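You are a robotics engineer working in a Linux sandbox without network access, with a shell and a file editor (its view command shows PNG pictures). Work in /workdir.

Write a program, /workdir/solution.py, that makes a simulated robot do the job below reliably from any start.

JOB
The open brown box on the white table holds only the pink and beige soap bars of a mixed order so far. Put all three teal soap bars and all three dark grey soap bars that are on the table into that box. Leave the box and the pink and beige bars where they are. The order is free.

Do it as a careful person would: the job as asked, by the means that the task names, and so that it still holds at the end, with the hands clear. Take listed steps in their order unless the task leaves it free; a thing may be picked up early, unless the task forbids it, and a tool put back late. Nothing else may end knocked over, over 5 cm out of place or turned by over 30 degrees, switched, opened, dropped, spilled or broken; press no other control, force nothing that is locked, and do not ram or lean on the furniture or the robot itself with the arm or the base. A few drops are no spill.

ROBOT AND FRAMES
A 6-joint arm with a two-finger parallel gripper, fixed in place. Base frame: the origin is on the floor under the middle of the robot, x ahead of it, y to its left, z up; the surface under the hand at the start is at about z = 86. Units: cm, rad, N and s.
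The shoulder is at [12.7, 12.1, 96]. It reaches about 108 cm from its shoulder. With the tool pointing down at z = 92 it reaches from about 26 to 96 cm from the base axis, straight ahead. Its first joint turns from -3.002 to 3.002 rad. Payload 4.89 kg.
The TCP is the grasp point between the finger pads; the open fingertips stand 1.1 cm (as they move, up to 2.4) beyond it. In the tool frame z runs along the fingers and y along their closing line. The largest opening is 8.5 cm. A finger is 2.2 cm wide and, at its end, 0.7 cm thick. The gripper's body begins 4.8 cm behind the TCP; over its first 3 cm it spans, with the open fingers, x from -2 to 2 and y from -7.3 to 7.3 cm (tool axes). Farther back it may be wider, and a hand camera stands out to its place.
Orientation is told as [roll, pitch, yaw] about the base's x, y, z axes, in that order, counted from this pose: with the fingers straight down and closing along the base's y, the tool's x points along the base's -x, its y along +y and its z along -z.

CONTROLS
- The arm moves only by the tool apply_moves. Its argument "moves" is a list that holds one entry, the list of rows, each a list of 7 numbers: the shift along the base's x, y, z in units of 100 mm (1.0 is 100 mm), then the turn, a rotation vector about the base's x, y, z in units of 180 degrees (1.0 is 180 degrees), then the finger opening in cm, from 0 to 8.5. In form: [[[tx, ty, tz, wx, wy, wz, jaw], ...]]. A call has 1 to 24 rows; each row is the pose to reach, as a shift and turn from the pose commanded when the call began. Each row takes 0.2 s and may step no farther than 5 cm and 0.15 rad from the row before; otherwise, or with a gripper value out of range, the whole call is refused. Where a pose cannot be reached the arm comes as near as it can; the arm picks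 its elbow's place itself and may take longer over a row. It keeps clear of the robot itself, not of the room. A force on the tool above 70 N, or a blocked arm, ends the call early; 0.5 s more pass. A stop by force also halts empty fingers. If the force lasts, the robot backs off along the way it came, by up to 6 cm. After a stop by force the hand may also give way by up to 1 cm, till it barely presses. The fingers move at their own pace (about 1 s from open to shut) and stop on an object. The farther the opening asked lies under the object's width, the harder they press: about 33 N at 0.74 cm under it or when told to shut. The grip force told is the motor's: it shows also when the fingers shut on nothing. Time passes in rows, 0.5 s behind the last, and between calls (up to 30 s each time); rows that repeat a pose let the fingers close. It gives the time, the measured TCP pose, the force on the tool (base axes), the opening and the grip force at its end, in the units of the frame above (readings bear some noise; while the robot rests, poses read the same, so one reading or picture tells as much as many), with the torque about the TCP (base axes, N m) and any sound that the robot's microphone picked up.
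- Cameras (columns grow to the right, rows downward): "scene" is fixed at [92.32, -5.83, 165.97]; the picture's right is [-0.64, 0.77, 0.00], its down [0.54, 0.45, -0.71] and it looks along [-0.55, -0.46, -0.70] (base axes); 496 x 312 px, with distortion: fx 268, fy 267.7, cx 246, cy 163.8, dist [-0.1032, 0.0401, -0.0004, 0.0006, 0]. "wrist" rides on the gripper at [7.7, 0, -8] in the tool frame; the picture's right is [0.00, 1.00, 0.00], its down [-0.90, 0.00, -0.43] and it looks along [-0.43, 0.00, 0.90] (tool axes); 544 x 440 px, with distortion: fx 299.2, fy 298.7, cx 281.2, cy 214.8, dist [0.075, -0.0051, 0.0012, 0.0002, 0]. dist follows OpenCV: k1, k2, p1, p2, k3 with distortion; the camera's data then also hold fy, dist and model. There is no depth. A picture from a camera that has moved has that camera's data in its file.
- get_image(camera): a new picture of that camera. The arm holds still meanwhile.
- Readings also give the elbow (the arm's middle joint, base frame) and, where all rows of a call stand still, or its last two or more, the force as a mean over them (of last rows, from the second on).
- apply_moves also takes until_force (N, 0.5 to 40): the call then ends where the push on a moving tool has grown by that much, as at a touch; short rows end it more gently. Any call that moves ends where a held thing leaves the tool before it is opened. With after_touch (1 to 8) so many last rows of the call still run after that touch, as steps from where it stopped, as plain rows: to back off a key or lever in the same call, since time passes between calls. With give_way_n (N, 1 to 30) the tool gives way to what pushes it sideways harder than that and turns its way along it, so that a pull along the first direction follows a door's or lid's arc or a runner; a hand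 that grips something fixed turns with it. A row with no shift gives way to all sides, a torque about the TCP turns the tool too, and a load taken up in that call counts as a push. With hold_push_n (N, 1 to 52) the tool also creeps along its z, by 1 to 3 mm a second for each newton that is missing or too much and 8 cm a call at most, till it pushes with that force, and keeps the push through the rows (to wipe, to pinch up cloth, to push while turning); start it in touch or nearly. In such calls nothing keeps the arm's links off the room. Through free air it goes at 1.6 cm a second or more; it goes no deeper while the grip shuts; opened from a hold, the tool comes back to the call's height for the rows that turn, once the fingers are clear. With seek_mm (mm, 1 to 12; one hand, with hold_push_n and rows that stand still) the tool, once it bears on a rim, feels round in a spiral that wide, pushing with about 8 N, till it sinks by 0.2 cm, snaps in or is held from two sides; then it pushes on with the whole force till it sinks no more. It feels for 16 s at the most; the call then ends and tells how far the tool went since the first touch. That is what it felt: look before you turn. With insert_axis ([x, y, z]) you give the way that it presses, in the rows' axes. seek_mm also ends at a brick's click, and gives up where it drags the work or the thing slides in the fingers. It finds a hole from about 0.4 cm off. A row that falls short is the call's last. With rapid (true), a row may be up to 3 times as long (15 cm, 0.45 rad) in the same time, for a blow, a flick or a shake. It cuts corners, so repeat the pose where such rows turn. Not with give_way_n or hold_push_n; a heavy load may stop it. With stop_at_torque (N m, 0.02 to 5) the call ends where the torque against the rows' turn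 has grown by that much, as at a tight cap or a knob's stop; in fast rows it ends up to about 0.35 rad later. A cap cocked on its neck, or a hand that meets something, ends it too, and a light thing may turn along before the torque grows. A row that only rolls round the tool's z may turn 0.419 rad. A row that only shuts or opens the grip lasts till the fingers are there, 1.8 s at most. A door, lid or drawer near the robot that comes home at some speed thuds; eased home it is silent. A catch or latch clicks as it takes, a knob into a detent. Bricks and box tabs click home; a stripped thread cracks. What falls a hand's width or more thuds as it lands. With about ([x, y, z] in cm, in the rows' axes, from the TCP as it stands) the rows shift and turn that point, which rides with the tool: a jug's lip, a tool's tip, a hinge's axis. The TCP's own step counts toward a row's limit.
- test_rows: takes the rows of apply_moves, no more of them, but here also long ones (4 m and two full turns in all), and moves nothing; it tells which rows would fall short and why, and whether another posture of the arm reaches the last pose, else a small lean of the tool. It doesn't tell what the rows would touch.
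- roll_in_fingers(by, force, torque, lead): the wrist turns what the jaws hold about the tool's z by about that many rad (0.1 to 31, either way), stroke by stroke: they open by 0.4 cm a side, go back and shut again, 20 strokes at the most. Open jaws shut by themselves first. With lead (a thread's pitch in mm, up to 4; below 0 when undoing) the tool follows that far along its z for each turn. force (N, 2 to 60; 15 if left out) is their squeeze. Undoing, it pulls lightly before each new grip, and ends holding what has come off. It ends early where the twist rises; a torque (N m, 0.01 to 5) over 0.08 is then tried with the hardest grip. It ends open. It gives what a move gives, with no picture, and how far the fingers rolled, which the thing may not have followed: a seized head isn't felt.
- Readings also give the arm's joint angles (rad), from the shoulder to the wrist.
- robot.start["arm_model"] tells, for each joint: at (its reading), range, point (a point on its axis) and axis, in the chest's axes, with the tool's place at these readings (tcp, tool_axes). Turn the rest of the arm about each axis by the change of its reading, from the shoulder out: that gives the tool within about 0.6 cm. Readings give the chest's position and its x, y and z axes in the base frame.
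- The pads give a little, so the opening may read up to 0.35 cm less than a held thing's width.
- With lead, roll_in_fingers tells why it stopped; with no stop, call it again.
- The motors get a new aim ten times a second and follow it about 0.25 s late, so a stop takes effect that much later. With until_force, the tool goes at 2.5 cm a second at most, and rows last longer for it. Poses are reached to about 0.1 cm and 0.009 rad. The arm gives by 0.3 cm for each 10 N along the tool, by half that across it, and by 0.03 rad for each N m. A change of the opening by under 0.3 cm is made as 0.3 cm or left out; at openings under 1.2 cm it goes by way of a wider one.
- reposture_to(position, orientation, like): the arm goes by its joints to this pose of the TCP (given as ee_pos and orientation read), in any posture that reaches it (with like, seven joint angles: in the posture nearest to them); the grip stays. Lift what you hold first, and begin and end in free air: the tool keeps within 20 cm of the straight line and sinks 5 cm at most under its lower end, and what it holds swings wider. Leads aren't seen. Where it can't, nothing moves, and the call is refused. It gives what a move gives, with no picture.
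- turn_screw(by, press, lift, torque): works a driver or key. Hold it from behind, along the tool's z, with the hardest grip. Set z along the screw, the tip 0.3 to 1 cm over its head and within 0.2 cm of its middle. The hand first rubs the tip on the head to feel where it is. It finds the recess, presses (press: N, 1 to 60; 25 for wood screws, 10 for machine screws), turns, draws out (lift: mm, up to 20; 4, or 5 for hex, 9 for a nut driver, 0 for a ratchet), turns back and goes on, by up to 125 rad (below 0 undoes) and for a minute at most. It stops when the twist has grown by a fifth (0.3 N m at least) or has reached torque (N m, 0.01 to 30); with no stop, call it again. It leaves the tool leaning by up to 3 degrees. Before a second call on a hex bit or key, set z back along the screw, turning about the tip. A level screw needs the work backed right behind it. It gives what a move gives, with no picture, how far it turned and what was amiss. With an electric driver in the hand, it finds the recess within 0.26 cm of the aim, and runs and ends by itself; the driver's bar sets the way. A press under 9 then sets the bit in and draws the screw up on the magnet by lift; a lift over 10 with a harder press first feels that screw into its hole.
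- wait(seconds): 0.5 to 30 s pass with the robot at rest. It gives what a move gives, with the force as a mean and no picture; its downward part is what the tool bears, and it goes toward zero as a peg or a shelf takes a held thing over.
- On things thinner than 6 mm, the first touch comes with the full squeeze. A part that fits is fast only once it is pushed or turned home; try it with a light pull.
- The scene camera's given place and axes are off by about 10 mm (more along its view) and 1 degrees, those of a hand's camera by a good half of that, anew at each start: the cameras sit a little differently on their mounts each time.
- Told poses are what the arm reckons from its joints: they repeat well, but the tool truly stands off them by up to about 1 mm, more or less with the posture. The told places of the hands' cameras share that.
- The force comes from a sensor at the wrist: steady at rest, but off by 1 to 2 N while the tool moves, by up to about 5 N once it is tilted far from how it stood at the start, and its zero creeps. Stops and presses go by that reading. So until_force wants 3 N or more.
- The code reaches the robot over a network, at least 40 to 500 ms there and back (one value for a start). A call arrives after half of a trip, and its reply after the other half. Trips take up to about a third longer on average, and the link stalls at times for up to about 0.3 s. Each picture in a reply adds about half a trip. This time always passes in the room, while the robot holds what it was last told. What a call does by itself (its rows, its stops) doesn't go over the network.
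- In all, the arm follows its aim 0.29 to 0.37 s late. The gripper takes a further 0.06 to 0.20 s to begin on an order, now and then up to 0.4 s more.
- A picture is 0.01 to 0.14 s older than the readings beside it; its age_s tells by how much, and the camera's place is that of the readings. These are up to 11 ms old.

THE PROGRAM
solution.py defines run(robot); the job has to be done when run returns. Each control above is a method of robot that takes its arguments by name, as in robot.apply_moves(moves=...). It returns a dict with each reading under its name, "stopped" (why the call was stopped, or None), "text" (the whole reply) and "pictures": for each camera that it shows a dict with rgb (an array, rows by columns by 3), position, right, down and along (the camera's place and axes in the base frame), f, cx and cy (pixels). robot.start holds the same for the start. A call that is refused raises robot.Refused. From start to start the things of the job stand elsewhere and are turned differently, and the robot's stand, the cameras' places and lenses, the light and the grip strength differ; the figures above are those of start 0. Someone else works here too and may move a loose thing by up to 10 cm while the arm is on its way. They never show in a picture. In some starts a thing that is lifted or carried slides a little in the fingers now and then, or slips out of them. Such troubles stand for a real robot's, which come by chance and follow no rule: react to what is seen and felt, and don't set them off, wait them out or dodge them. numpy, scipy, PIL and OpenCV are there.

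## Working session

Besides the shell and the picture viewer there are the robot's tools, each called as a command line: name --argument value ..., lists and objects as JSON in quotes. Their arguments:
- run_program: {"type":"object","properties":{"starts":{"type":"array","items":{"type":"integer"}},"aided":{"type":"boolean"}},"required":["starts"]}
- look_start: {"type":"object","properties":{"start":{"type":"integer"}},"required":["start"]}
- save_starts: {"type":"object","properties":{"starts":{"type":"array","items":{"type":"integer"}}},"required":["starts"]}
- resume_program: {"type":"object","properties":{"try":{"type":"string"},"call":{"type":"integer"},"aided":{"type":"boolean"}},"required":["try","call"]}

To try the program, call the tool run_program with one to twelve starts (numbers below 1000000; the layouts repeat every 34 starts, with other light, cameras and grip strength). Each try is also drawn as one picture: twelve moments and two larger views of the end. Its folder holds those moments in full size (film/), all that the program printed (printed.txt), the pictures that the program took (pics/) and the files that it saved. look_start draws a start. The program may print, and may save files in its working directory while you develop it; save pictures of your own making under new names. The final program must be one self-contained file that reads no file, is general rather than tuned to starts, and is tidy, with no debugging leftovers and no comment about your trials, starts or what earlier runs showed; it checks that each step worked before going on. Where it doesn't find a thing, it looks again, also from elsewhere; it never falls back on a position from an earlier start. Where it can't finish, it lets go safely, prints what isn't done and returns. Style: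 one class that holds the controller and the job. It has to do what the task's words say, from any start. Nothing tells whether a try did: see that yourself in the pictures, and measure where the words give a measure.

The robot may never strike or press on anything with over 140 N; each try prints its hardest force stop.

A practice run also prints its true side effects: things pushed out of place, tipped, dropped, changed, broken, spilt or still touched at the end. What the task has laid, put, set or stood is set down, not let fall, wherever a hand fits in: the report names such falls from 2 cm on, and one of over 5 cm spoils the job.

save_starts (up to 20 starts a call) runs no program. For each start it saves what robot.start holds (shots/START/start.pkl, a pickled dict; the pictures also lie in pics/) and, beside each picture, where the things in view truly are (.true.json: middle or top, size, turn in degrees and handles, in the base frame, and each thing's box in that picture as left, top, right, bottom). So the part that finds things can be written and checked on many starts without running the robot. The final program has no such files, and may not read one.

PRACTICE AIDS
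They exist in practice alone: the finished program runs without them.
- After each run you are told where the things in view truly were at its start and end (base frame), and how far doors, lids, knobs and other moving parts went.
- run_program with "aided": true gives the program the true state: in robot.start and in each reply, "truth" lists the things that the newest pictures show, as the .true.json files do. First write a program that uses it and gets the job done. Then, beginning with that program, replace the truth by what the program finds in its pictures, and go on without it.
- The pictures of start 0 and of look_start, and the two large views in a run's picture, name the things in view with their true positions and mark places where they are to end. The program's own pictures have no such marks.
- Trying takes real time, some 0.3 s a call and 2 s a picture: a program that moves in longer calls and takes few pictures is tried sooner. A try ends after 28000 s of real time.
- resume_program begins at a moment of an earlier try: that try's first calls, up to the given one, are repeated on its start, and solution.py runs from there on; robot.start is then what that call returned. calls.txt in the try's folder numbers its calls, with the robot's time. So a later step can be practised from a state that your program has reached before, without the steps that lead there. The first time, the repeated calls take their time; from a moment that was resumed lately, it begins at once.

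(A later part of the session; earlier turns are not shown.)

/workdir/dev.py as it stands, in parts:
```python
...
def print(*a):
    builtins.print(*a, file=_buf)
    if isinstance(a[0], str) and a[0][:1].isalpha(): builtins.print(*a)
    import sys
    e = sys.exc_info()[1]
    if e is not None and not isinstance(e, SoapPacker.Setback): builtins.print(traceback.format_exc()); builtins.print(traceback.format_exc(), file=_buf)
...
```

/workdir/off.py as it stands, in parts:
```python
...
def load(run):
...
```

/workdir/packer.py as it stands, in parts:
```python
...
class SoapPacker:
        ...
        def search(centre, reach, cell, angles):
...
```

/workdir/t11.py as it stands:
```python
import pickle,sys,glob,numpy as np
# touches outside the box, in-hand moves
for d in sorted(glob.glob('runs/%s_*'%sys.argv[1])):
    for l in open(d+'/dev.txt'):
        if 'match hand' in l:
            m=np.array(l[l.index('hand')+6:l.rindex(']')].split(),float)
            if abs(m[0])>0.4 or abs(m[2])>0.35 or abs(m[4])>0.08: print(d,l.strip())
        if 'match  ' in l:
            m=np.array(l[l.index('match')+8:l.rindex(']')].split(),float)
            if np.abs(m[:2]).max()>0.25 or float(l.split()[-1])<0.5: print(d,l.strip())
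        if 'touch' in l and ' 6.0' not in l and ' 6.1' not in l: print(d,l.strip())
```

run_program --starts '[17,22,23,24,25,26,27,28,29,30,31,32]' --aided true

```text
start 17: the program ran to its end; ended at 622 s after 334 calls; force stops 0; side effects: none; picture: runs/013_start17/film.png
truly, at the start (base frame, cm): soap bar middle [46.5, -68.6, 87.0], turned -121.0 degrees; storage box middle [21.9, -57.3, 93.0], turned -135.0 degrees; soap bar middle [20.2, -33.4, 87.0], turned -149.0 degrees; soap bar middle [59.8, -43.4, 89.1], turned -167.0 degrees; soap bar middle [65.4, -48.9, 89.1], turned 23.0 degrees; soap bar middle [76.6, -41.1, 89.1], turned 160.0 degrees; soap bar middle [69.4, -56.8, 88.6], turned 167.0 degrees
truly, at the end (base frame, cm): soap bar middle [19.7, -60.8, 91.5], turned -45.0 degrees; storage box middle [21.9, -57.3, 93.0], turned -135.0 degrees; soap bar middle [23.9, -53.3, 91.5], turned 135.0 degrees; soap bar middle [19.0, -60.5, 93.6], turned 135.0 degrees; soap bar middle [23.7, -53.3, 93.6], turned -44.0 degrees; soap bar middle [24.9, -54.4, 89.4], turned 136.0 degrees; soap bar middle [19.4, -60.7, 89.4], turned 135.0 degrees; right box-two latch middle [11.4, -67.8, 98.2], turned to 170.0 degrees (shut 0.0, open 170.0); left box-two latch middle [32.4, -46.8, 98.2], turned to 170.0 degrees (shut 0.0, open 170.0); soap bar middle [20.3, -63.9, 87.3], turned -135.0 degrees; soap bar middle [28.5, -55.6, 87.3], turned -135.0 degrees; soap bar middle [15.3, -59.0, 87.3], turned -135.0 degrees; soap bar middle [23.6, -50.7, 87.3], turned -135.0 degrees; soap bar middle [59.0, -75.7, 89.1], turned 178.0 degrees; soap bar middle [57.7, -50.7, 87.0], turned 151.0 degrees
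truly, parts that move: left box-two latch turns from 0 (shut) to 170 (open) degrees: 170 at the start, 170 to 170 on the way, 170 at the end; right box-two latch turns from 0 (shut) to 170 (open) degrees: 170 at the start, 170 to 170 on the way, 170 at the end
Looking again: a teal bar is hemmed in, others go first.
Looking again: a teal bar is hemmed in, others go first.
Done: all teal and dark grey bars lie in the box.
cpu 87

start 22: the program ran to its end; ended at 628 s after 337 calls; force stops 0; side effects: none; picture: runs/013_start22/film.png
truly, at the start (base frame, cm): soap bar middle [32.7, -77.9, 87.0], turned 46.0 degrees; storage box middle [18.4, -60.8, 93.0], turned -135.0 degrees; soap bar middle [27.0, -32.4, 87.0], turned 22.0 degrees; soap bar middle [56.3, -47.0, 89.1], turned -167.0 degrees; soap bar middle [61.9, -52.4, 89.1], turned 23.0 degrees; soap bar middle [73.0, -44.6, 89.1], turned 160.0 degrees; soap bar middle [65.9, -60.3, 88.6], turned 167.0 degrees
truly, at the end (base frame, cm): soap bar middle [16.6, -64.8, 91.5], turned 136.0 degrees; storage box middle [18.4, -60.8, 93.0], turned -135.0 degrees; soap bar middle [21.2, -57.8, 91.5], turned -44.0 degrees; soap bar middle [14.8, -63.0, 93.6], turned 134.0 degrees; soap bar middle [22.7, -58.9, 93.6], turned -47.0 degrees; soap bar middle [21.4, -57.9, 89.4], turned 135.0 degrees; right box-two latch middle [7.9, -71.3, 98.2], turned to 170.0 degrees (shut 0.0, open 170.0); left box-two latch middle [28.9, -50.3, 98.2], turned to 170.0 degrees (shut 0.0, open 170.0); soap bar middle [16.7, -67.4, 87.3], turned -135.0 degrees; soap bar middle [25.0, -59.1, 87.3], turned -135.0 degrees; soap bar middle [11.8, -62.5, 87.3], turned -135.0 degrees; soap bar middle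 [20.1, -54.2, 87.3], turned -135.0 degrees; soap bar middle [55.5, -79.2, 89.1], turned 178.0 degrees; soap bar middle [54.2, -54.3, 87.0], turned 151.0 degrees
truly, parts that move: left box-two latch turns from 0 (shut) to 170 (open) degrees: 170 at the start, 170 to 170 on the way, 170 at the end; right box-two latch turns from 0 (shut) to 170 (open) degrees: 170 at the start, 170 to 170 on the way, 170 at the end
Looking again: a teal bar is hemmed in, others go first.
Looking again: a teal bar is hemmed in, others go first.
Done: all teal and dark grey bars lie in the box.
cpu 90

start 23: the program ran to its end; ended at 610 s after 363 calls; force stops 0; side effects: none; picture: runs/013_start23/film.png
truly, at the start (base frame, cm): soap bar middle [45.0, -75.9, 87.0], turned 158.0 degrees; storage box middle [25.5, -60.8, 93.0], turned -135.0 degrees; soap bar middle [26.8, -35.3, 87.0], turned 28.0 degrees; soap bar middle [63.3, -47.0, 89.1], turned -167.0 degrees; soap bar middle [68.9, -52.4, 89.1], turned 23.0 degrees; soap bar middle [80.1, -44.6, 89.1], turned 160.0 degrees; soap bar middle [72.9, -60.3, 88.6], turned 167.0 degrees; left box-two latch middle [36.0, -50.3, 98.2], turned to 170.0 degrees (shut 0.0, open 170.0)
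truly, at the end (base frame, cm): soap bar middle [23.4, -64.4, 91.5], turned 136.0 degrees; storage box middle [25.5, -60.8, 93.0], turned -135.0 degrees; soap bar middle [28.4, -57.4, 91.5], turned -45.0 degrees; soap bar middle [28.3, -57.5, 93.6], turned 135.0 degrees; soap bar middle [22.0, -63.8, 93.6], turned -45.0 degrees; soap bar middle [29.7, -58.8, 89.4], turned 135.0 degrees; right box-two latch middle [15.0, -71.3, 98.2], turned to 170.0 degrees (shut 0.0, open 170.0); left box-two latch middle [36.0, -50.3, 98.2], turned to 170.0 degrees (shut 0.0, open 170.0); soap bar middle [23.8, -67.4, 87.3], turned -135.0 degrees; soap bar middle [32.1, -59.1, 87.3], turned -135.0 degrees; soap bar middle [18.9, -62.5, 87.3], turned -135.0 degrees; soap bar middle [27.1, -54.2, 87.3], turned -135.0 degrees; soap bar middle [62.6, -79.2, 89.1], turned 178.0 degrees; soap bar middle [61.3, -54.3, 87.0], turned 151.0 degrees
truly, parts that move: left box-two latch turns from 0 (shut) to 170 (open) degrees: 170 at the start, 170 to 170 on the way, 170 at the end; right box-two latch turns from 0 (shut) to 170 (open) degrees: 170 at the start, 170 to 170 on the way, 170 at the end
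Looking again: a teal bar is hemmed in, others go first.
Looking again: a teal bar is hemmed in, others go first.
Looking again: the bar has slipped out of the fingers.
Done: all teal and dark grey bars lie in the box.
cpu 93

start 24: the program ran to its end; ended at 630 s after 331 calls; force stops 0; side effects: none; picture: runs/013_start24/film.png
truly, at the start (base frame, cm): soap bar middle [39.2, -79.6, 87.0], turned 55.0 degrees; storage box middle [21.9, -64.3, 93.0], turned -135.0 degrees; soap bar middle [24.8, -32.2, 87.0], turned -135.0 degrees; soap bar middle [59.8, -50.5, 89.1], turned -167.0 degrees; soap bar middle [65.4, -56.0, 89.1], turned 23.0 degrees; soap bar middle [76.6, -48.1, 89.1], turned 160.0 degrees; soap bar middle [69.4, -63.8, 88.6], turned 167.0 degrees; left box-two latch middle [32.4, -53.8, 98.2], turned to 170.0 degrees (shut 0.0, open 170.0); right box-two latch middle [11.4, -74.8, 98.2], turned to 170.0 degrees (shut 0.0, open 170.0); soap bar middle [23.6, -57.7, 87.3], turned -135.0 degrees; soap bar middle [15.3, -66.0, 87.3], turned -135.0 degrees; soap bar middle [28.5, -62.7, 87.3], turned -135.0 degrees; soap bar middle [20.3, -70.9, 87.3], turned -135.0 degrees
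truly, at the end (base frame, cm): soap bar middle [25.4, -62.0, 91.5], turned 136.0 degrees; storage box middle [21.9, -64.3, 93.0], turned -135.0 degrees; soap bar middle [18.8, -67.4, 91.5], turned -44.0 degrees; soap bar middle [19.0, -67.4, 93.6], turned 135.0 degrees; soap bar middle [25.0, -61.2, 93.6], turned -45.0 degrees; soap bar middle [25.1, -61.4, 89.4], turned 135.0 degrees; right box-two latch middle [11.4, -74.8, 98.2], turned to 170.0 degrees (shut 0.0, open 170.0); left box-two latch middle [32.4, -53.8, 98.2], turned to 170.0 degrees (shut 0.0, open 170.0); soap bar middle [20.3, -70.9, 87.3], turned -135.0 degrees; soap bar middle [28.5, -62.7, 87.3], turned -135.0 degrees; soap bar middle [15.3, -66.0, 87.3], turned -135.0 degrees; soap bar middle [23.6, -57.7, 87.3], turned -135.0 degrees; soap bar middle [59.0, -82.7, 89.1], turned 178.0 degrees; soap bar middle [57.7, -57.8, 87.0], turned 151.0 degrees
truly, parts that move: left box-two latch turns from 0 (shut) to 170 (open) degrees: 170 at the start, 170 to 170 on the way, 170 at the end; right box-two latch turns from 0 (shut) to 170 (open) degrees: 170 at the start, 170 to 170 on the way, 170 at the end
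Looking again: a teal bar is hemmed in, others go first.
Looking again: a teal bar is hemmed in, others go first.
Done: all teal and dark grey bars lie in the box.
cpu 86

start 25: the program ran to its end; ended at 610 s after 427 calls; force stops 0; side effects: none; picture: runs/013_start25/film.png
truly, at the start (base frame, cm): soap bar middle [33.9, -74.0, 87.0], turned -32.0 degrees; storage box middle [18.4, -53.7, 93.0], turned -135.0 degrees; soap bar middle [17.9, -26.7, 87.0], turned 97.0 degrees; soap bar middle [56.3, -39.9, 89.1], turned -167.0 degrees; soap bar middle [61.9, -45.4, 89.1], turned 23.0 degrees; soap bar middle [73.0, -37.5, 89.1], turned 160.0 degrees; soap bar middle [65.9, -53.2, 88.6], turned 167.0 degrees
truly, at the end (base frame, cm): soap bar middle [15.9, -57.0, 91.5], turned -45.0 degrees; storage box middle [18.4, -53.7, 93.0], turned -135.0 degrees; soap bar middle [21.8, -50.3, 93.6], turned 136.0 degrees; soap bar middle [22.1, -51.4, 91.5], turned 135.0 degrees; soap bar middle [15.6, -56.6, 93.6], turned -44.0 degrees; soap bar middle [15.6, -56.7, 89.4], turned 135.0 degrees; soap bar middle [22.5, -51.8, 89.4], turned 135.0 degrees; right box-two latch middle [7.9, -64.2, 98.2], turned to 170.0 degrees (shut 0.0, open 170.0); left box-two latch middle [28.9, -43.2, 98.2], turned to 170.0 degrees (shut 0.0, open 170.0); soap bar middle [16.7, -60.3, 87.3], turned -135.0 degrees; soap bar middle [25.0, -52.1, 87.3], turned -135.0 degrees; soap bar middle [11.8, -55.4, 87.3], turned -135.0 degrees; soap bar middle [20.1, -47.1, 87.3], turned -135.0 degrees; soap bar middle [55.5, -72.1, 89.1], turned 178.0 degrees; soap bar middle [54.2, -47.2, 87.0], turned 151.0 degrees
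truly, parts that move: left box-two latch turns from 0 (shut) to 170 (open) degrees: 170 at the start, 170 to 170 on the way, 170 at the end; right box-two latch turns from 0 (shut) to 170 (open) degrees: 170 at the start, 170 to 170 on the way, 170 at the end
Looking again: a teal bar is hemmed in, others go first.
Looking again: a teal bar is hemmed in, others go first.
Looking again: a dark grey bar is not where it was.
Done: all teal and dark grey bars lie in the box.
cpu 121

start 26: the program ran to its end; ended at 543 s after 316 calls; force stops 0; side effects: none; picture: runs/013_start26/film.png
truly, at the start (base frame, cm): 
truly, at the end (base frame, cm): soap bar middle [15.5, -63.7, 93.6], turned -44.0 degrees; storage box middle [18.4, -60.8, 93.0], turned -135.0 degrees; soap bar middle [20.3, -56.6, 93.6], turned -45.0 degrees; soap bar middle [22.2, -58.4, 89.4], turned 135.0 degrees; soap bar middle [14.4, -62.7, 91.5], turned -46.0 degrees; soap bar middle [16.2, -64.4, 89.4], turned 135.0 degrees; soap bar middle [22.5, -58.6, 91.5], turned 135.0 degrees; right box-two latch middle [7.9, -71.3, 98.2], turned to 170.0 degrees (shut 0.0, open 170.0); left box-two latch middle [28.9, -50.3, 98.2], turned to 170.0 degrees (shut 0.0, open 170.0); soap bar middle [16.7, -67.4, 87.3], turned -135.0 degrees; soap bar middle [25.0, -59.1, 87.3], turned -135.0 degrees; soap bar middle [11.8, -62.5, 87.3], turned -135.0 degrees; soap bar middle [20.1, -54.2, 87.3], turned -135.0 degrees; soap bar middle [55.5, -79.2, 89.1], turned 178.0 degrees; soap bar middle [54.2, -54.3, 87.0], turned 151.0 degrees
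truly, parts that move: right box-two latch turns from 0 (shut) to 170 (open) degrees: 170 at the start, 170 to 170 on the way, 170 at the end; left box-two latch turns from 0 (shut) to 170 (open) degrees: 170 at the start, 170 to 170 on the way, 170 at the end
Done: all teal and dark grey bars lie in the box.
cpu 76

start 27: the program ran to its end; ended at 520 s after 318 calls; force stops 0; side effects: none; picture: runs/013_start27/film.png
truly, at the start (base frame, cm): soap bar middle [42.2, -68.5, 87.0], turned -45.0 degrees; storage box middle [21.9, -57.3, 93.0], turned -135.0 degrees; soap bar middle [30.3, -33.4, 87.0], turned -31.0 degrees; soap bar middle [59.8, -43.5, 89.1], turned -167.0 degrees; soap bar middle [65.4, -48.9, 89.1], turned 23.0 degrees; soap bar middle [76.5, -41.1, 89.1], turned 160.0 degrees; soap bar middle [69.4, -56.8, 88.6], turned 167.0 degrees
truly, at the end (base frame, cm): soap bar middle [24.8, -54.4, 93.6], turned -44.0 degrees; storage box middle [21.9, -57.3, 93.0], turned -135.0 degrees; soap bar middle [18.8, -60.3, 93.6], turned -45.0 degrees; soap bar middle [20.0, -61.1, 89.4], turned 136.0 degrees; soap bar middle [17.9, -59.1, 91.5], turned -45.0 degrees; soap bar middle [24.9, -54.3, 89.4], turned 135.0 degrees; soap bar middle [26.0, -55.3, 91.5], turned 136.0 degrees; right box-two latch middle [11.4, -67.8, 98.2], turned to 170.0 degrees (shut 0.0, open 170.0); left box-two latch middle [32.4, -46.8, 98.2], turned to 170.0 degrees (shut 0.0, open 170.0); soap bar middle [20.2, -63.9, 87.3], turned -135.0 degrees; soap bar middle [28.5, -55.6, 87.3], turned -135.0 degrees; soap bar middle [15.3, -59.0, 87.3], turned -135.0 degrees; soap bar middle [23.6, -50.7, 87.3], turned -135.0 degrees; soap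 bar middle [59.0, -75.7, 89.1], turned 178.0 degrees; soap bar middle [57.7, -50.8, 87.0], turned 151.0 degrees
truly, parts that move: left box-two latch turns from 0 (shut) to 170 (open) degrees: 170 at the start, 170 to 170 on the way, 170 at the end; right box-two latch turns from 0 (shut) to 170 (open) degrees: 170 at the start, 170 to 170 on the way, 170 at the end
Done: all teal and dark grey bars lie in the box.
cpu 75

start 28: the program ran to its end; ended at 564 s after 333 calls; force stops 0; side effects: none; picture: runs/013_start28/film.png
truly, at the start (base frame, cm): soap bar middle [43.5, -70.3, 87.0], turned -133.0 degrees; storage box middle [25.5, -53.7, 93.0], turned -135.0 degrees; soap bar middle [39.1, -28.6, 87.0], turned -11.0 degrees; soap bar middle [63.3, -39.9, 89.1], turned -167.0 degrees; soap bar middle [68.9, -45.4, 89.1], turned 23.0 degrees; soap bar middle [80.1, -37.5, 89.1], turned 160.0 degrees; soap bar middle [72.9, -53.2, 88.6], turned 167.0 degrees; right box-two latch middle [15.0, -64.2, 98.2], turned to 170.0 degrees (shut 0.0, open 170.0); left box-two latch middle [36.0, -43.2, 98.2], turned to 170.0 degrees (shut 0.0, open 170.0); soap bar middle [18.9, -55.4, 87.3], turned -135.0 degrees; soap bar middle [27.1, -47.1, 87.3], turned -135.0 degrees; soap bar middle [23.8, -60.3, 87.3], turned -135.0 degrees; soap bar middle [32.1, -52.1, 87.3], turned -135.0 degrees
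truly, at the end (base frame, cm): soap bar middle [23.2, -57.7, 91.5], turned -45.0 degrees; storage box middle [25.5, -53.7, 93.0], turned -135.0 degrees; soap bar middle [29.1, -51.5, 91.5], turned -46.0 degrees; soap bar middle [22.4, -56.7, 93.6], turned 134.0 degrees; soap bar middle [28.3, -50.3, 93.6], turned -45.0 degrees; soap bar middle [28.6, -51.0, 89.4], turned 135.0 degrees; right box-two latch middle [15.0, -64.2, 98.2], turned to 170.0 degrees (shut 0.0, open 170.0); left box-two latch middle [36.0, -43.2, 98.2], turned to 170.0 degrees (shut 0.0, open 170.0); soap bar middle [23.8, -60.3, 87.3], turned -135.0 degrees; soap bar middle [32.1, -52.1, 87.3], turned -135.0 degrees; soap bar middle [18.9, -55.4, 87.3], turned -135.0 degrees; soap bar middle [27.1, -47.1, 87.3], turned -135.0 degrees; soap bar middle [62.6, -72.1, 89.1], turned 178.0 degrees; soap bar middle [61.3, -47.2, 87.0], turned 151.0 degrees
truly, parts that move: right box-two latch turns from 0 (shut) to 170 (open) degrees: 170 at the start, 170 to 170 on the way, 170 at the end; left box-two latch turns from 0 (shut) to 170 (open) degrees: 170 at the start, 170 to 170 on the way, 170 at the end
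Looking again: the bar has slipped out of the fingers.
Looking again: stopped in row 2: the held thing left the tool; the commanded pose is now the measured one.
Looking again: a teal bar is hemmed in, others go first.
Looking again: a teal bar is hemmed in, others go first.
Done: all teal and dark grey bars lie in the box.
cpu 85

start 29: the program ran to its end; ended at 587 s after 357 calls; force stops 0; side effects: none; picture: runs/013_start29/film.png
truly, at the start (base frame, cm): soap bar middle [33.5, -71.2, 87.0], turned 118.0 degrees; storage box middle [18.4, -53.7, 93.0], turned -135.0 degrees; soap bar middle [16.3, -28.6, 87.0], turned 19.0 degrees; soap bar middle [56.3, -39.9, 89.1], turned -167.0 degrees; soap bar middle [61.9, -45.4, 89.1], turned 23.0 degrees; soap bar middle [73.0, -37.5, 89.1], turned 160.0 degrees; soap bar middle [65.9, -53.2, 88.6], turned 167.0 degrees; left box-two latch middle [28.9, -43.2, 98.2], turned to 170.0 degrees (shut 0.0, open 170.0); right box-two latch middle [7.9, -64.2, 98.2], turned to 170.0 degrees (shut 0.0, open 170.0); soap bar middle [20.1, -47.1, 87.3], turned -135.0 degrees; soap bar middle [11.8, -55.4, 87.3], turned -135.0 degrees; soap bar middle [25.0, -52.1, 87.3], turned -135.0 degrees; soap bar middle [16.7, -60.3, 87.3], turned -135.0 degrees
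truly, at the end (base frame, cm): soap bar middle [22.4, -51.8, 93.6], turned 136.0 degrees; storage box middle [18.4, -53.7, 93.0], turned -135.0 degrees; soap bar middle [22.0, -51.3, 91.5], turned -45.0 degrees; soap bar middle [15.8, -57.0, 91.5], turned 135.0 degrees; soap bar middle [15.7, -56.6, 93.6], turned -44.0 degrees; soap bar middle [15.6, -56.7, 89.4], turned 136.0 degrees; soap bar middle [21.4, -50.5, 89.4], turned 136.0 degrees; right box-two latch middle [7.9, -64.2, 98.2], turned to 170.0 degrees (shut 0.0, open 170.0); left box-two latch middle [28.9, -43.2, 98.2], turned to 170.0 degrees (shut 0.0, open 170.0); soap bar middle [16.7, -60.3, 87.3], turned -135.0 degrees; soap bar middle [25.0, -52.1, 87.3], turned -135.0 degrees; soap bar middle [11.8, -55.4, 87.3], turned -135.0 degrees; soap bar middle [20.1, -47.1, 87.3], turned -135.0 degrees; soap bar middle [55.5, -72.1, 89.1], turned 178.0 degrees; soap bar middle [54.2, -47.2, 87.0], turned 151.0 degrees
truly, parts that move: left box-two latch turns from 0 (shut) to 170 (open) degrees: 170 at the start, 170 to 170 on the way, 170 at the end; right box-two latch turns from 0 (shut) to 170 (open) degrees: 170 at the start, 170 to 170 on the way, 170 at the end
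Looking again: a teal bar is hemmed in, others go first.
Looking again: a teal bar is hemmed in, others go first.
Looking again: a dark grey bar has been moved.
Done: all teal and dark grey bars lie in the box.
cpu 95

start 30: the program ran to its end; ended at 607 s after 349 calls; force stops 0; side effects: none; picture: runs/013_start30/film.png
truly, at the start (base frame, cm): soap bar middle [45.8, -74.4, 87.0], turned 38.0 degrees; storage box middle [25.5, -60.8, 93.0], turned -135.0 degrees; soap bar middle [33.3, -34.3, 87.0], turned 171.0 degrees; soap bar middle [63.3, -47.0, 89.1], turned -167.0 degrees; soap bar middle [68.9, -52.4, 89.1], turned 23.0 degrees; soap bar middle [80.1, -44.6, 89.1], turned 160.0 degrees; soap bar middle [72.9, -60.3, 88.6], turned 167.0 degrees; left box-two latch middle [36.0, -50.3, 98.2], turned to 170.0 degrees (shut 0.0, open 170.0); soap bar middle [27.1, -54.2, 87.3], turned -135.0 degrees; right box-two latch middle [15.0, -71.3, 98.2], turned to 170.0 degrees (shut 0.0, open 170.0); soap bar middle [32.1, -59.1, 87.3], turned -135.0 degrees; soap bar middle [18.9, -62.5, 87.3], turned -135.0 degrees; soap bar middle [23.8, -67.4, 87.3], turned -135.0 degrees
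truly, at the end (base frame, cm): soap bar middle [28.5, -57.7, 89.4], turned -45.0 degrees; storage box middle [25.5, -60.8, 93.0], turned -135.0 degrees; soap bar middle [23.0, -64.0, 91.5], turned 136.0 degrees; soap bar middle [22.7, -63.6, 93.6], turned 135.0 degrees; soap bar middle [27.8, -56.9, 93.6], turned -45.0 degrees; soap bar middle [29.6, -58.7, 91.5], turned 136.0 degrees; right box-two latch middle [15.0, -71.3, 98.2], turned to 170.0 degrees (shut 0.0, open 170.0); left box-two latch middle [36.0, -50.3, 98.2], turned to 170.0 degrees (shut 0.0, open 170.0); soap bar middle [23.8, -67.4, 87.3], turned -135.0 degrees; soap bar middle [32.1, -59.1, 87.3], turned -135.0 degrees; soap bar middle [18.9, -62.5, 87.3], turned -135.0 degrees; soap bar middle [27.1, -54.2, 87.3], turned -135.0 degrees; soap bar middle [62.6, -79.2, 89.1], turned 178.0 degrees; soap bar middle [61.3, -54.3, 87.0], turned 151.0 degrees
truly, parts that move: left box-two latch turns from 0 (shut) to 170 (open) degrees: 170 at the start, 170 to 170 on the way, 170 at the end; right box-two latch turns from 0 (shut) to 170 (open) degrees: 170 at the start, 170 to 170 on the way, 170 at the end
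Looking again: a teal bar is hemmed in, others go first.
Looking again: a teal bar is hemmed in, others go first.
Looking again: the fingers get no proper hold of the bar.
Done: all teal and dark grey bars lie in the box.
cpu 94

start 31: the program ran to its end; ended at 682 s after 361 calls; force stops 0; side effects: none; picture: runs/013_start31/film.png
truly, at the start (base frame, cm): soap bar middle [34.2, -73.5, 87.0], turned -41.0 degrees; storage box middle [18.4, -53.7, 93.0], turned -135.0 degrees; soap bar middle [25.3, -27.6, 87.0], turned 127.0 degrees; soap bar middle [56.3, -39.9, 89.1], turned -167.0 degrees; soap bar middle [61.9, -45.4, 89.1], turned 23.0 degrees; soap bar middle [73.0, -37.5, 89.1], turned 160.0 degrees; soap bar middle [65.9, -53.2, 88.6], turned 167.0 degrees; left box-two latch middle [28.9, -43.2, 98.2], turned to 170.0 degrees (shut 0.0, open 170.0); right box-two latch middle [7.9, -64.2, 98.2], turned to 170.0 degrees (shut 0.0, open 170.0); soap bar middle [20.1, -47.1, 87.3], turned -135.0 degrees; soap bar middle [25.0, -52.1, 87.3], turned -135.0 degrees; soap bar middle [11.8, -55.4, 87.3], turned -135.0 degrees; soap bar middle [16.7, -60.3, 87.3], turned -135.0 degrees
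truly, at the end (base frame, cm): soap bar middle [16.0, -57.5, 91.5], turned -44.0 degrees; storage box middle [18.4, -53.7, 93.0], turned -135.0 degrees; soap bar middle [21.9, -51.5, 91.5], turned 135.0 degrees; soap bar middle [15.3, -56.7, 93.6], turned 135.0 degrees; soap bar middle [21.3, -50.7, 93.6], turned 135.0 degrees; soap bar middle [21.1, -50.8, 89.4], turned 136.0 degrees; soap bar middle [14.6, -56.6, 89.4], turned 136.0 degrees; right box-two latch middle [7.9, -64.2, 98.2], turned to 170.0 degrees (shut 0.0, open 170.0); left box-two latch middle [28.9, -43.2, 98.2], turned to 170.0 degrees (shut 0.0, open 170.0); soap bar middle [16.7, -60.3, 87.3], turned -135.0 degrees; soap bar middle [25.0, -52.1, 87.3], turned -135.0 degrees; soap bar middle [11.8, -55.4, 87.3], turned -135.0 degrees; soap bar middle [20.1, -47.1, 87.3], turned -135.0 degrees; soap bar middle [55.5, -72.1, 89.1], turned 178.0 degrees; soap bar middle [54.2, -47.2, 87.0], turned 151.0 degrees
truly, parts that move: left box-two latch turns from 0 (shut) to 170 (open) degrees: 170 at the start, 170 to 170 on the way, 170 at the end; right box-two latch turns from 0 (shut) to 170 (open) degrees: 170 at the start, 170 to 170 on the way, 170 at the end
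Looking again: a teal bar is hemmed in, others go first.
Looking again: a teal bar is hemmed in, others go first.
Looking again: the bar has slipped out of the fingers.
Done: all teal and dark grey bars lie in the box.
cpu 96

start 32: the program ran to its end; ended at 538 s after 313 calls; force stops 0; side effects: none; picture: runs/013_start32/film.png
truly, at the start (base frame, cm): soap bar middle [44.4, -71.0, 87.0], turned -145.0 degrees; storage box middle [21.9, -57.3, 93.0], turned -135.0 degrees; soap bar middle [26.4, -27.5, 87.0], turned -21.0 degrees; soap bar middle [59.8, -43.4, 89.1], turned -167.0 degrees; soap bar middle [65.4, -48.9, 89.1], turned 23.0 degrees; soap bar middle [76.6, -41.1, 89.1], turned 160.0 degrees; soap bar middle [69.4, -56.8, 88.6], turned 167.0 degrees; right box-two latch middle [11.4, -67.8, 98.2], turned to 170.0 degrees (shut 0.0, open 170.0); left box-two latch middle [32.4, -46.8, 98.2], turned to 170.0 degrees (shut 0.0, open 170.0); soap bar middle [15.3, -59.0, 87.3], turned -135.0 degrees; soap bar middle [23.6, -50.7, 87.3], turned -135.0 degrees; soap bar middle [20.2, -63.9, 87.3], turned -135.0 degrees; soap bar middle [28.5, -55.6, 87.3], turned -135.0 degrees
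truly, at the end (base frame, cm): soap bar middle [19.2, -60.2, 93.6], turned -44.0 degrees; storage box middle [21.9, -57.3, 93.0], turned -135.0 degrees; soap bar middle [24.8, -54.3, 93.6], turned -44.0 degrees; soap bar middle [19.6, -61.1, 89.4], turned 135.0 degrees; soap bar middle [24.5, -54.0, 91.5], turned -45.0 degrees; soap bar middle [24.8, -54.3, 89.4], turned 135.0 degrees; soap bar middle [19.0, -60.4, 91.5], turned 135.0 degrees; right box-two latch middle [11.4, -67.8, 98.2], turned to 170.0 degrees (shut 0.0, open 170.0); left box-two latch middle [32.4, -46.8, 98.2], turned to 170.0 degrees (shut 0.0, open 170.0); soap bar middle [20.3, -63.9, 87.3], turned -135.0 degrees; soap bar middle [28.5, -55.6, 87.3], turned -135.0 degrees; soap bar middle [15.3, -59.0, 87.3], turned -135.0 degrees; soap bar middle [23.6, -50.7, 87.3], turned -135.0 degrees; soap bar middle [59.0, -75.7, 89.1], turned 178.0 degrees; soap bar middle [57.7, -50.7, 87.0], turned 151.0 degrees
truly, parts that move: right box-two latch turns from 0 (shut) to 170 (open) degrees: 170 at the start, 170 to 170 on the way, 170 at the end; left box-two latch turns from 0 (shut) to 170 (open) degrees: 170 at the start, 170 to 170 on the way, 170 at the end
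Done: all teal and dark grey bars lie in the box.
cpu 76
```

```bash
cd /workdir; python t11.py 013 | cut -c1-170; for r in 25; do grep -B9 -A14 "not where" runs/013_start$r/dev.txt | cut -c1-170; head -16 runs/013_start$r/dev.txt | cut -c1-150; done; echo ----; grep -B7 -A10 "slipped" runs/013_start28/dev.txt | cut -c1-190; echo ----; grep -B7 -A8 "proper hold" runs/013_start30/dev.txt | cut -c1-170; echo ---;  grep -h -B3 -A5 "slipped" runs/013_start23/dev.txt runs/013_start31/dev.txt | cut -c1-170
```

```text
runs/013_start22 [276 513s] match hand [ 1.    0.02 -0.67  0.    0.   -0.02] 0.45
runs/013_start22 [317 594s] match hand [-0.68  0.1   0.56  0.    0.09  0.04] 0.48
runs/013_start23 [78 124s] match hand [ 0.48 -0.05  0.    0.    0.    0.  ] 0.82
runs/013_start23 [342 573s] match hand [ 0.2  -0.18  0.    0.    0.09  0.01] 0.53
runs/013_start24 [186 348s] match hand [-0.27  0.02 -0.83  0.   -0.02  0.  ] 0.92
runs/013_start27 [208 346s] match hand [-0.   -0.08 -0.56  0.    0.11  0.  ] 0.72
runs/013_start28 [76 124s] match hand [ 0.    0.   -0.45  0.    0.02  0.01] 0.86
runs/013_start28 [85] t=143.2 [22.61, -56.82, 92.52] [0.7, 1.0, 12.4] 5.27 ['stopped in row 8:  touch']
runs/013_start28 [185 301s] match hand [-0.07 -0.05 -0.56  0.    0.01  0.  ] 0.93
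runs/013_start29 [179] t=290.1 [33.04, -71.41, 89.13] [0.5, -0.4, 1.3] 8.53 ['stopped in row 14: touch']
runs/013_start29 [180 290s] match  [ 1.2   0.93  0.    0.    0.   -0.05] 0.20
runs/013_start30 [136] t=225.6 [75.8, -60.24, 89.78] [-0.9, -0.6, 1.0] 8.53 ['stopped in row 17: touch']
runs/013_start30 [203 349s] match hand [-0.18  0.   -0.56  0.    0.    0.  ] 0.94
runs/013_start31 [212 396s] match hand [ 0.03  0.   -0.45  0.    0.    0.  ] 0.94
runs/013_start31 [340 642s] match hand [ 0.08  0.3  -0.38  0.   -0.1   0.01] 0.61
[294 437s] growth 125.0
   [330] t=473.5 [5.88, -48.33, 119.93] [0.8, -0.4, 0.0] 8.53 ["out of reach, approached as far as the arm can: row 3 (row 3: the arm would meet the robot's body; short b
   [332] t=474.4 [5.87, -48.32, 119.96] [0.7, -0.6, -0.3] 8.53 ["out of reach, approached as far as the arm can: row 1 (row 1: the arm would meet the robot's body; short 
[333 474s] box 19 [ 18.61 -53.41] 44.5 score 1.64
[333 474s]   bar dark grey [ 18.41 -25.62  87.11] rpy [  2.  -0. 102.] s=0.65 own=0.39 con=2.32
   [334] t=490.1 [5.87, -48.32, 119.96] [0.7, -0.8, -0.1] 8.53 ["out of reach, approached as far as the arm can: row 1 (row 1: the arm would meet the robot's body; short 
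   [336] t=491.0 [5.87, -48.32, 119.96] [0.8, -0.6, -0.2] 8.53 ["out of reach, approached as far as the arm can: row 1 (row 1: the arm would meet the robot's body; short 
   [338] t=491.9 [5.87, -48.32, 119.96] [0.7, -0.9, 0.2] 8.53 ["out of reach, approached as far as the arm can: row 1 (row 1: the arm would meet the robot's body; short b
   [340] t=492.8 [5.87, -48.32, 119.96] [0.7, -0.7, 0.1] 8.53 ["out of reach, approached as far as the arm can: row 1 (row 1: the arm would meet the robot's body; short b
Looking again: a dark grey bar is not where it was.
   [342] t=495.1 [0.22, -53.49, 119.97] [0.2, -0.8, 0.1] 8.53 ["out of reach, approached as far as the arm can: row 3 (row 3: the arm would meet the robot's body; short b
   [344] t=496.0 [-0.1, -54.8, 120.0] [0.3, -0.8, -0.3] 8.53 ["out of reach, approached as far as the arm can: row 1 (row 1: the arm would meet the robot's body; short by
[384 532s] box 21 [ 18.33 -53.56] 45.5 score 1.59
[384 532s]   bar dark grey [ 18.09 -25.86  87.04] rpy [ 1.  0. 98.] s=0.66 own=0.44 con=2.44
[392 552s]   bar dark grey [ 17.82 -26.55  87.01] rpy [-0. -1. 97.] s=0.83 own=0.57 con=2.95
[392 552s] MEASURED dark grey [ 17.82 -26.55  87.01] rpy [ 0. -1. 97.] s=0.83 own=0.57 con=2.95
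[395 552s] GRASP dark grey [ 17.7 -25.9  88.3] in bar [ 0.71 -0.    1.24] rpy [-0.    0.16 -1.46] open 8.40 bite 0.81 cost 1.09 gap 3.3  1.0s
[398 567s] match  [0.   0.03 0.   0.   0.   0.  ] 0.95
[400 572s] match  [-0.02  0.02  0.    0.    0.    0.  ] 0.92
[401 574s] jaw 4.8 [17.74, -25.83, 88.25] 6.12 22.4 [0.1, -0.3, 1.3]
[404 575s] match hand [-0.05  0.   -0.04  0.    0.    0.  ] 0.97
[405 578s] LAY [ 4.8   0.72 94.97] [ 0.    0.16 -0.78] gap 0.97 cost 7.44
[407 582s] match hand [0.02 0.07 0.   0.   0.   0.  ] 0.94
[409 584s] match hand [-0.03  0.    0.    0.    0.    0.  ] 0.93
[1 0s] box 1 [ 17.14 -53.74] 45.5 score 1.45
   [21] t=23.5 [0.96, -49.25, 119.99] [0.2, -0.9, -0.5] 8.53 ["out of reach, approached as far as the arm can: row 8 (row 8: the arm would meet the ro
   [23] t=24.4 [1.97, -49.15, 120.0] [-0.2, -0.3, -0.2] 8.53 ["out of reach, approached as far as the arm can: row 1 (row 1: the arm would meet the ro
   [25] t=25.3 [1.97, -49.15, 120.0] [0.0, -0.3, -0.3] 8.53 ["out of reach, approached as far as the arm can: row 1 (row 1: the arm would meet the rob
   [27] t=26.3 [1.97, -49.15, 120.0] [-0.5, -0.3, -0.2] 8.53 ["out of reach, approached as far as the arm can: row 1 (row 1: the arm would meet the ro
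   [29] t=27.2 [1.97, -49.15, 120.0] [-0.1, -0.3, -0.5] 8.53 ["out of reach, approached as far as the arm can: row 1 (row 1: the arm would meet the ro
   [31] t=28.1 [1.97, -49.15, 120.0] [-0.4, -0.3, -0.3] 8.53 ["out of reach, approached as far as the arm can: row 1 (row 1: the arm would meet the ro
   [33] t=29.0 [1.97, -49.15, 120.0] [-0.3, -0.5, -0.4] 8.53 ["out of reach, approached as far as the arm can: row 1 (row 1: the arm would meet the ro
   [35] t=30.0 [1.97, -49.15, 120.0] [-0.2, -0.3, -0.3] 8.53 ["out of reach, approached as far as the arm can: row 1 (row 1: the arm would meet the ro
   [37] t=30.9 [1.97, -49.15, 120.0] [-0.3, -0.2, -0.2] 8.53 ["out of reach, approached as far as the arm can: row 1 (row 1: the arm would meet the ro
   [39] t=31.8 [1.97, -49.15, 120.0] [-0.1, -0.3, -0.2] 8.53 ["out of reach, approached as far as the arm can: row 1 (row 1: the arm would meet the ro
   [41] t=32.7 [1.97, -49.15, 120.0] [-0.2, -0.2, -0.3] 8.53 ["out of reach, approached as far as the arm can: row 1 (row 1: the arm would meet the ro
[48 40s] mount [ 0.12 -0.12  0.37] [0.39 0.13 0.29] white [137. 146. 152.]
[48 40s] box 16 [ 18.53 -53.47] 44.5 score 1.45
[48 40s]   bar teal [ 61.96 -45.26  89.08] rpy [ 2. -1. 25.] s=0.94 own=0.82 con=1.50
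[48 40s]   bar teal [ 72.91 -37.48  89.14] rpy [  1.   0. 160.] s=0.85 own=0.66 con=1.62
----
[74 122s] match hand [-0.15 -0.03 -0.26  0.    0.01  0.  ] 0.87
[76 124s] match hand [ 0.    0.   -0.45  0.    0.02  0.01] 0.86
[78 126s] match hand [-0.03 -0.02  0.    0.    0.    0.  ] 0.85
[80 127s] match hand [ 0.    0.   -0.26  0.    0.    0.  ] 0.85
[80 127s] box 4 [ 25.32 -53.66] 44.5 score 1.00
[80 127s] LAY [-4.13 -0.29 91.55] [ 0.    0.12 -0.8 ] gap 1.32 cost 2.32
   [85] t=143.2 [22.61, -56.82, 92.52] [0.7, 1.0, 12.4] 5.27 ['stopped in row 8:  touch']
Looking again: the bar has slipped out of the fingers.
   [86] t=144.3 [22.57, -56.76, 94.2] [0.4, 0.2, -0.8] 4.59 ['stopped in row 2: the held thing left the tool; the commanded pose is now the measured one']
Looking again: stopped in row 2: the held thing left the tool; the commanded pose is now the measured one.
[95 153s] box 4 [ 25.32 -53.66] 44.5 score 1.65
[95 153s] growth 75.4
[103 165s]   bar teal [ 68.9  -45.26  89.16] rpy [ 0.  0. 22.] s=0.98 own=0.84 con=1.78
[103 165s]   bar teal [ 63.28 -39.77  89.17] rpy [ 0.  0. 12.] s=0.98 own=0.83 con=1.70
[103 165s]   bar dark grey [ 72.95 -52.94  88.49] rpy [ 20.  -7. 161.] s=0.80 own=0.78 con=2.40
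[103 165s] MEASURED teal [ 68.9  -45.26  89.16] rpy [ 0.  0. 22.] s=0.98 own=0.84 con=1.78
[104 165s] GRASP teal [ 72.2 -44.   90.2] in bar [ 3.5  -0.12  1.05] rpy [0.01 0.   0.39] open 7.55 bite 0.85 cost 2.48 gap 21.0  1.4s
Looking again: a teal bar is hemmed in, others go first.
----
[131 207s] MEASURED dark grey [ 72.99 -60.05  88.63] rpy [ 18.  -9. 168.] s=0.92 own=0.82 con=2.54
[132 207s] GRASP dark grey [ 75.9 -60.3  89.3] in bar [-2.72 -0.    1.2 ] rpy [-0.3   0.01 -0.17] open 8.40 bite 0.85 cost 1.21 gap 24.3  1.4s
[135 221s] match  [ 0.   -0.02  0.    0.    0.    0.  ] 0.87
   [136] t=225.6 [75.8, -60.24, 89.78] [-0.9, -0.6, 1.0] 8.53 ['stopped in row 17: touch']
[137 226s] match  [0.02 0.03 0.   0.   0.   0.  ] 0.81
[138 228s] jaw 4.8 [75.84, -60.16, 89.87] 6.12 31.7 [0.1, -0.8, 1.7]
[139 230s] jaw 8.4 [75.84, -60.14, 89.78] 8.44 0.1 [-0.4, -0.3, 1.0]
Looking again: the fingers get no proper hold of the bar.
[148 241s]   bar dark grey [ 45.75 -74.28  87.05] rpy [-1. -0. 38.] s=0.89 own=0.70 con=3.56
[148 241s] MEASURED dark grey [ 45.75 -74.28  87.05] rpy [-1. -0. 38.] s=0.89 own=0.70 con=3.56
[149 241s] GRASP dark grey [ 46.  -74.1  88.3] in bar [ 0.29 -0.    1.23] rpy [-0.01  0.14  0.66] open 8.40 bite 0.82 cost 0.40 gap 6.2  1.3s
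[152 253s] match  [0.   0.02 0.   0.   0.   0.  ] 0.82
[154 258s] match  [ 0.03 -0.05  0.    0.    0.   -0.01] 0.72
[155 260s] jaw 4.8 [46.03, -74.05, 88.37] 6.09 32.2 [-0.5, -0.7, 1.0]
[158 262s] match hand [-0.02  0.05  0.    0.    0.    0.  ] 0.96
[159 266s] LAY [ 4.15 -0.37 90.81] [-0.    0.15 -0.78] gap 1.24 cost 2.44
---
[135 215s] match  [ 0.    0.02 -0.04  0.    0.    0.  ] 0.83
[136 218s] jaw 4.8 [75.42, -60.5, 89.46] 6.12 31.7 [1.0, 1.1, 0.8]
   [138] t=219.2 [75.87, -58.54, 95.08] [1.2, 0.2, 0.5] 4.81 ['stopped in row 5: the held thing left the tool; the commanded pose is now the measured one']
Looking again: the bar has slipped out of the fingers.
[147 230s] box 4 [ 25.43 -60.69] 45.5 score 1.60
[147 230s] growth 0.0
[155 242s]   bar dark grey [ 73.32 -59.67  88.45] rpy [ 18.  -8. 166.] s=0.92 own=0.84 con=2.43
[155 242s]   bar teal [ 68.96 -52.11  89.17] rpy [ 0. -0. 20.] s=0.87 own=0.81 con=2.06
[155 242s] MEASURED dark grey [ 73.32 -59.67  88.45] rpy [ 18.  -8. 169.] s=0.92 own=0.84 con=2.43
--
[179 335s] match  [0.   0.02 0.   0.   0.   0.  ] 0.89
[180 338s] jaw 4.8 [32.23, -72.54, 88.43] 6.08 25.0 [-0.7, -0.8, 1.0]
   [182] t=339.5 [32.78, -73.18, 94.33] [-0.3, -1.0, -0.1] 4.84 ['stopped in row 5: the held thing left the tool; the commanded pose is now the measured one']
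Looking again: the bar has slipped out of the fingers.
[191 351s] box 4 [ 18.27 -53.96] 44.5 score 1.62
[191 351s] growth 0.0
[199 363s]   bar dark grey [ 33.74 -74.59  87.22] rpy [ -0.   0. 140.] s=0.85 own=0.68 con=3.43
[199 363s] MEASURED dark grey [ 33.74 -74.59  87.22] rpy [ -0.   0. 139.] s=0.85 own=0.68 con=3.43
[200 363s] GRASP dark grey [ 33.7 -74.6  88.3] in bar [ 0.   -0.    1.05] rpy [ 0.01 -0.   -0.72] open 8.40 bite 0.85 cost 0.09 gap 5.1  1.2s
```

```bash
cd /workdir && cat > t15.py <<'EOF'
import pickle,glob,numpy as np,re
np.set_printoptions(suppress=True,linewidth=200)
seen=set()
for d in sorted(glob.glob('runs/01[023]_*')):
    L=pickle.load(open(d+'/log.pkl','rb'))
    n=0
    for k,(name,kw,r) in enumerate(L['calls'],1):
        if name=='apply_moves' and 'out of reach' in r['text']:
            key=(d,tuple(np.round(r['ee_pos'])))
            n+=1
            if key in seen: continue
            seen.add(key)
            print(d[5:],k,r['ee_pos'],np.round(r['orientation'],2),np.round(r['joint angles'],2),r['elbow'],re.search(r'\(row \d+: ([^;]*)',r['text'])[1][:40])
    if n: print('   ',d,n, 'shoulder',np.round(np.array(L['start']['arm_model']['point'][0])+L['start']['chest position'],1))
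L=pickle.load(open('runs/013_start25/log.pkl','rb'))
print(L['start']['arm_model'])
for k,(name,kw,r) in enumerate(L['calls'],1):
    if name=='test_rows' and 'short' in r and k>380: print(k,r[:700])
for k in range(14,24):
    r=L['calls'][k][2]
    if L['calls'][k][0]=='apply_moves': print(k+1,r['ee_pos'],np.round(r['orientation'],2),np.round(r['joint angles'],2),r['elbow'])
EOF
python t15.py
```

```text
010_start20 21 [2.14, -49.0, 120.02] [-0.08  0.19 -2.98] [-1.98  0.05  0.    1.34  1.21  1.46  0.98] [5.69, -2.41, 138.4] the arm would meet the robot's body
    runs/010_start20 1 shoulder [ 6.  0. 96.]
010_start3 33 [3.81, -48.21, 119.97] [-0.12  0.2  -3.06] [-1.96  0.04  0.    1.35  1.19  1.45  1.08] [5.89, -2.0, 138.51] the arm would meet the robot's body
    runs/010_start3 1 shoulder [ 6.  0. 96.]
012_start1 35 [4.57, -48.23, 120.0] [-0.12  0.2  -3.04] [-1.95  0.04  0.    1.35  1.2   1.45  1.07] [6.01, -1.8, 138.49] the arm would meet the robot's body
012_start1 259 [13.31, -35.34, 106.02] [-0.   0.2 -2.7] [-1.85 -0.33  0.    2.03  1.57  1.43  0.83] [10.49, 12.9, 136.21] the arm would meet the robot's body
    runs/012_start1 2 shoulder [ 6. -0. 96.]
012_start11 33 [5.88, -48.25, 120.01] [-0.12  0.2  -3.02] [-1.92  0.04  0.    1.35  1.19  1.45  1.08] [6.1, -1.79, 138.5] the arm would meet the robot's body
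    runs/012_start11 1 shoulder [ 6. -0. 96.]
012_start15 272 [13.38, -36.59, 105.99] [-0.01  0.2  -2.71] [-1.84 -0.29  0.    2.01  1.58  1.42  0.86] [10.0, 11.51, 136.69] the arm would meet the robot's body
    runs/012_start15 1 shoulder [ 6. -0. 96.]
012_start16 33 [2.17, -48.01, 120.01] [-0.12  0.2  -3.1 ] [-2.    0.04  0.    1.35  1.19  1.45  1.08] [5.89, -1.79, 138.51] the arm would meet the robot's body
    runs/012_start16 1 shoulder [ 6. -0. 96.]
012_start2 21 [3.06, -49.29, 119.95] [-0.07  0.2  -2.9 ] [-1.96  0.06  0.    1.34  1.22  1.46  0.92] [5.7, -2.49, 138.42] the arm would meet the robot's body
    runs/012_start2 1 shoulder [ 6.  0. 96.]
012_start6 33 [3.23, -48.04, 119.96] [-0.12  0.2  -3.08] [-1.98  0.04  0.    1.35  1.2   1.45  1.08] [6.01, -1.68, 138.52] the arm would meet the robot's body
    runs/012_start6 1 shoulder [ 6.  0. 96.]
013_start17 21 [4.61, -48.93, 120.01] [-0.09  0.2  -2.95] [-1.94  0.05  0.    1.34  1.21  1.45  0.99] [5.92, -2.22, 138.5] the arm would meet the robot's body
    runs/013_start17 1 shoulder [ 6.  0. 96.]
013_start22 21 [2.52, -49.88, 120.0] [-0.04  0.18 -2.83] [-1.97  0.06  0.    1.34  1.24  1.46  0.85] [5.69, -2.6, 138.4] the arm would meet the robot's body
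    runs/013_start22 1 shoulder [ 6.  0. 96.]
013_start24 31 [3.4, -48.19, 120.03] [-0.12  0.2  -3.07] [-1.97  0.04  0.    1.35  1.19  1.44  1.07] [5.92, -1.91, 138.5] the arm would meet the robot's body
    runs/013_start24 1 shoulder [ 6.  0. 96.]
013_start25 21 [0.96, -49.25, 119.99] [-0.07  0.19 -2.94] [-2.    0.06  0.    1.34  1.22  1.46  0.92] [5.6, -2.49, 138.42] the arm would meet the robot's body
013_start25 23 [1.97, -49.15, 120.0] [-0.08  0.2  -2.94] [-1.99  0.06  0.    1.34  1.22  1.46  0.94] [5.7, -2.39, 138.38] the arm would meet the robot's body
013_start25 330 [5.88, -48.33, 119.93] [-0.12  0.21 -3.02] [-1.92  0.04  0.    1.35  1.19  1.44  1.07] [6.01, -1.98, 138.5] the arm would meet the robot's body
013_start25 342 [0.22, -53.49, 119.97] [-0.04  0.18 -3.11] [-2.    0.12  0.    1.28  1.29  1.43  1.1 ] [4.49, -5.02, 138.2] the arm would meet the robot's body
013_start25 344 [-0.1, -54.8, 120.0] [-0.02  0.18 -3.12] [-2.    0.14  0.    1.25  1.31  1.42  1.12] [4.1, -5.79, 138.1] the arm would meet the robot's body
    runs/013_start25 19 shoulder [ 6.  0. 96.]
013_start26 21 [1.54, -48.76, 120.02] [-0.09  0.2  -3.02] [-2.    0.05  0.    1.34  1.2   1.45  1.  ] [5.7, -2.31, 138.41] the arm would meet the robot's body
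    runs/013_start26 1 shoulder [ 6.  0. 96.]
013_start27 21 [0.6, -50.06, 119.99] [-0.03  0.18 -2.8 ] [-2.    0.07  0.    1.33  1.25  1.46  0.79] [5.5, -2.81, 138.41] the arm would meet the robot's body
    runs/013_start27 1 shoulder [ 6.  0. 96.]
{'at': [-0.76358, -0.32323, 0.0, 1.36136, 1.0376, 1.57062, -0.7655], 'range': [[-2.96706, 2.96706], [-1.65806, 1.95477], [0.0, 0.0], [0.03491, 2.86234], [-1.15192, 4.76475], [-2.96706, 2.96706], [-3.05433, 3.05433]], 'point': [[6.0, 0.0, 0.0], [15.54, 9.97, 0.0], [15.54, 9.97, 0.0], [-3.26, 9.84, 40.3], [21.13, -13.51, 60.21], [29.91, -4.34, 60.21], [37.13, -11.25, 50.2]], 'axis': [[0.0, 0.0, 1.0], [0.6916, 0.7223, 0.0], [0.0, 0.0, 0.0], [0.6916, 0.7223, 0.0], [-0.6916, -0.7223, 0.0], [-0.7223, 0.6916, 0.0006], [-0.0003, 0.0005, -1.0]], 'slides': [False, False, False, False, False, False, False], 'tcp': [37.13, -11.24, 36.0], 'tool_axes': [[-1.0, -0.0018, 0.0003], [-0.0018, 1.0, 0.0005], [-0.0003, 0.0005, -1.0]]}
16 [22.04, -66.27, 120.05] [-0.18  0.2   0.15] [-1.46  0.35  0.    1.08  1.62  1.76 -1.64] [8.3, -14.39, 135.89]
18 [12.3, -68.07, 119.98] [-0.16  0.2   0.  ] [-1.61  0.36  0.    1.06  1.6   1.76 -1.65] [6.1, -15.11, 135.81]
20 [3.54, -53.43, 119.97] [ 0.04  0.1  -2.26] [-1.91  0.1   0.    1.3   1.33  1.5   0.36] [5.21, -4.4, 138.28]
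21 [0.96, -49.25, 119.99] [-0.07  0.19 -2.94] [-2.    0.06  0.    1.34  1.22  1.46  0.92] [5.6, -2.49, 138.42]
23 [1.97, -49.15, 120.0] [-0.08  0.2  -2.94] [-1.99  0.06  0.    1.34  1.22  1.46  0.94] [5.7, -2.39, 138.38]
```

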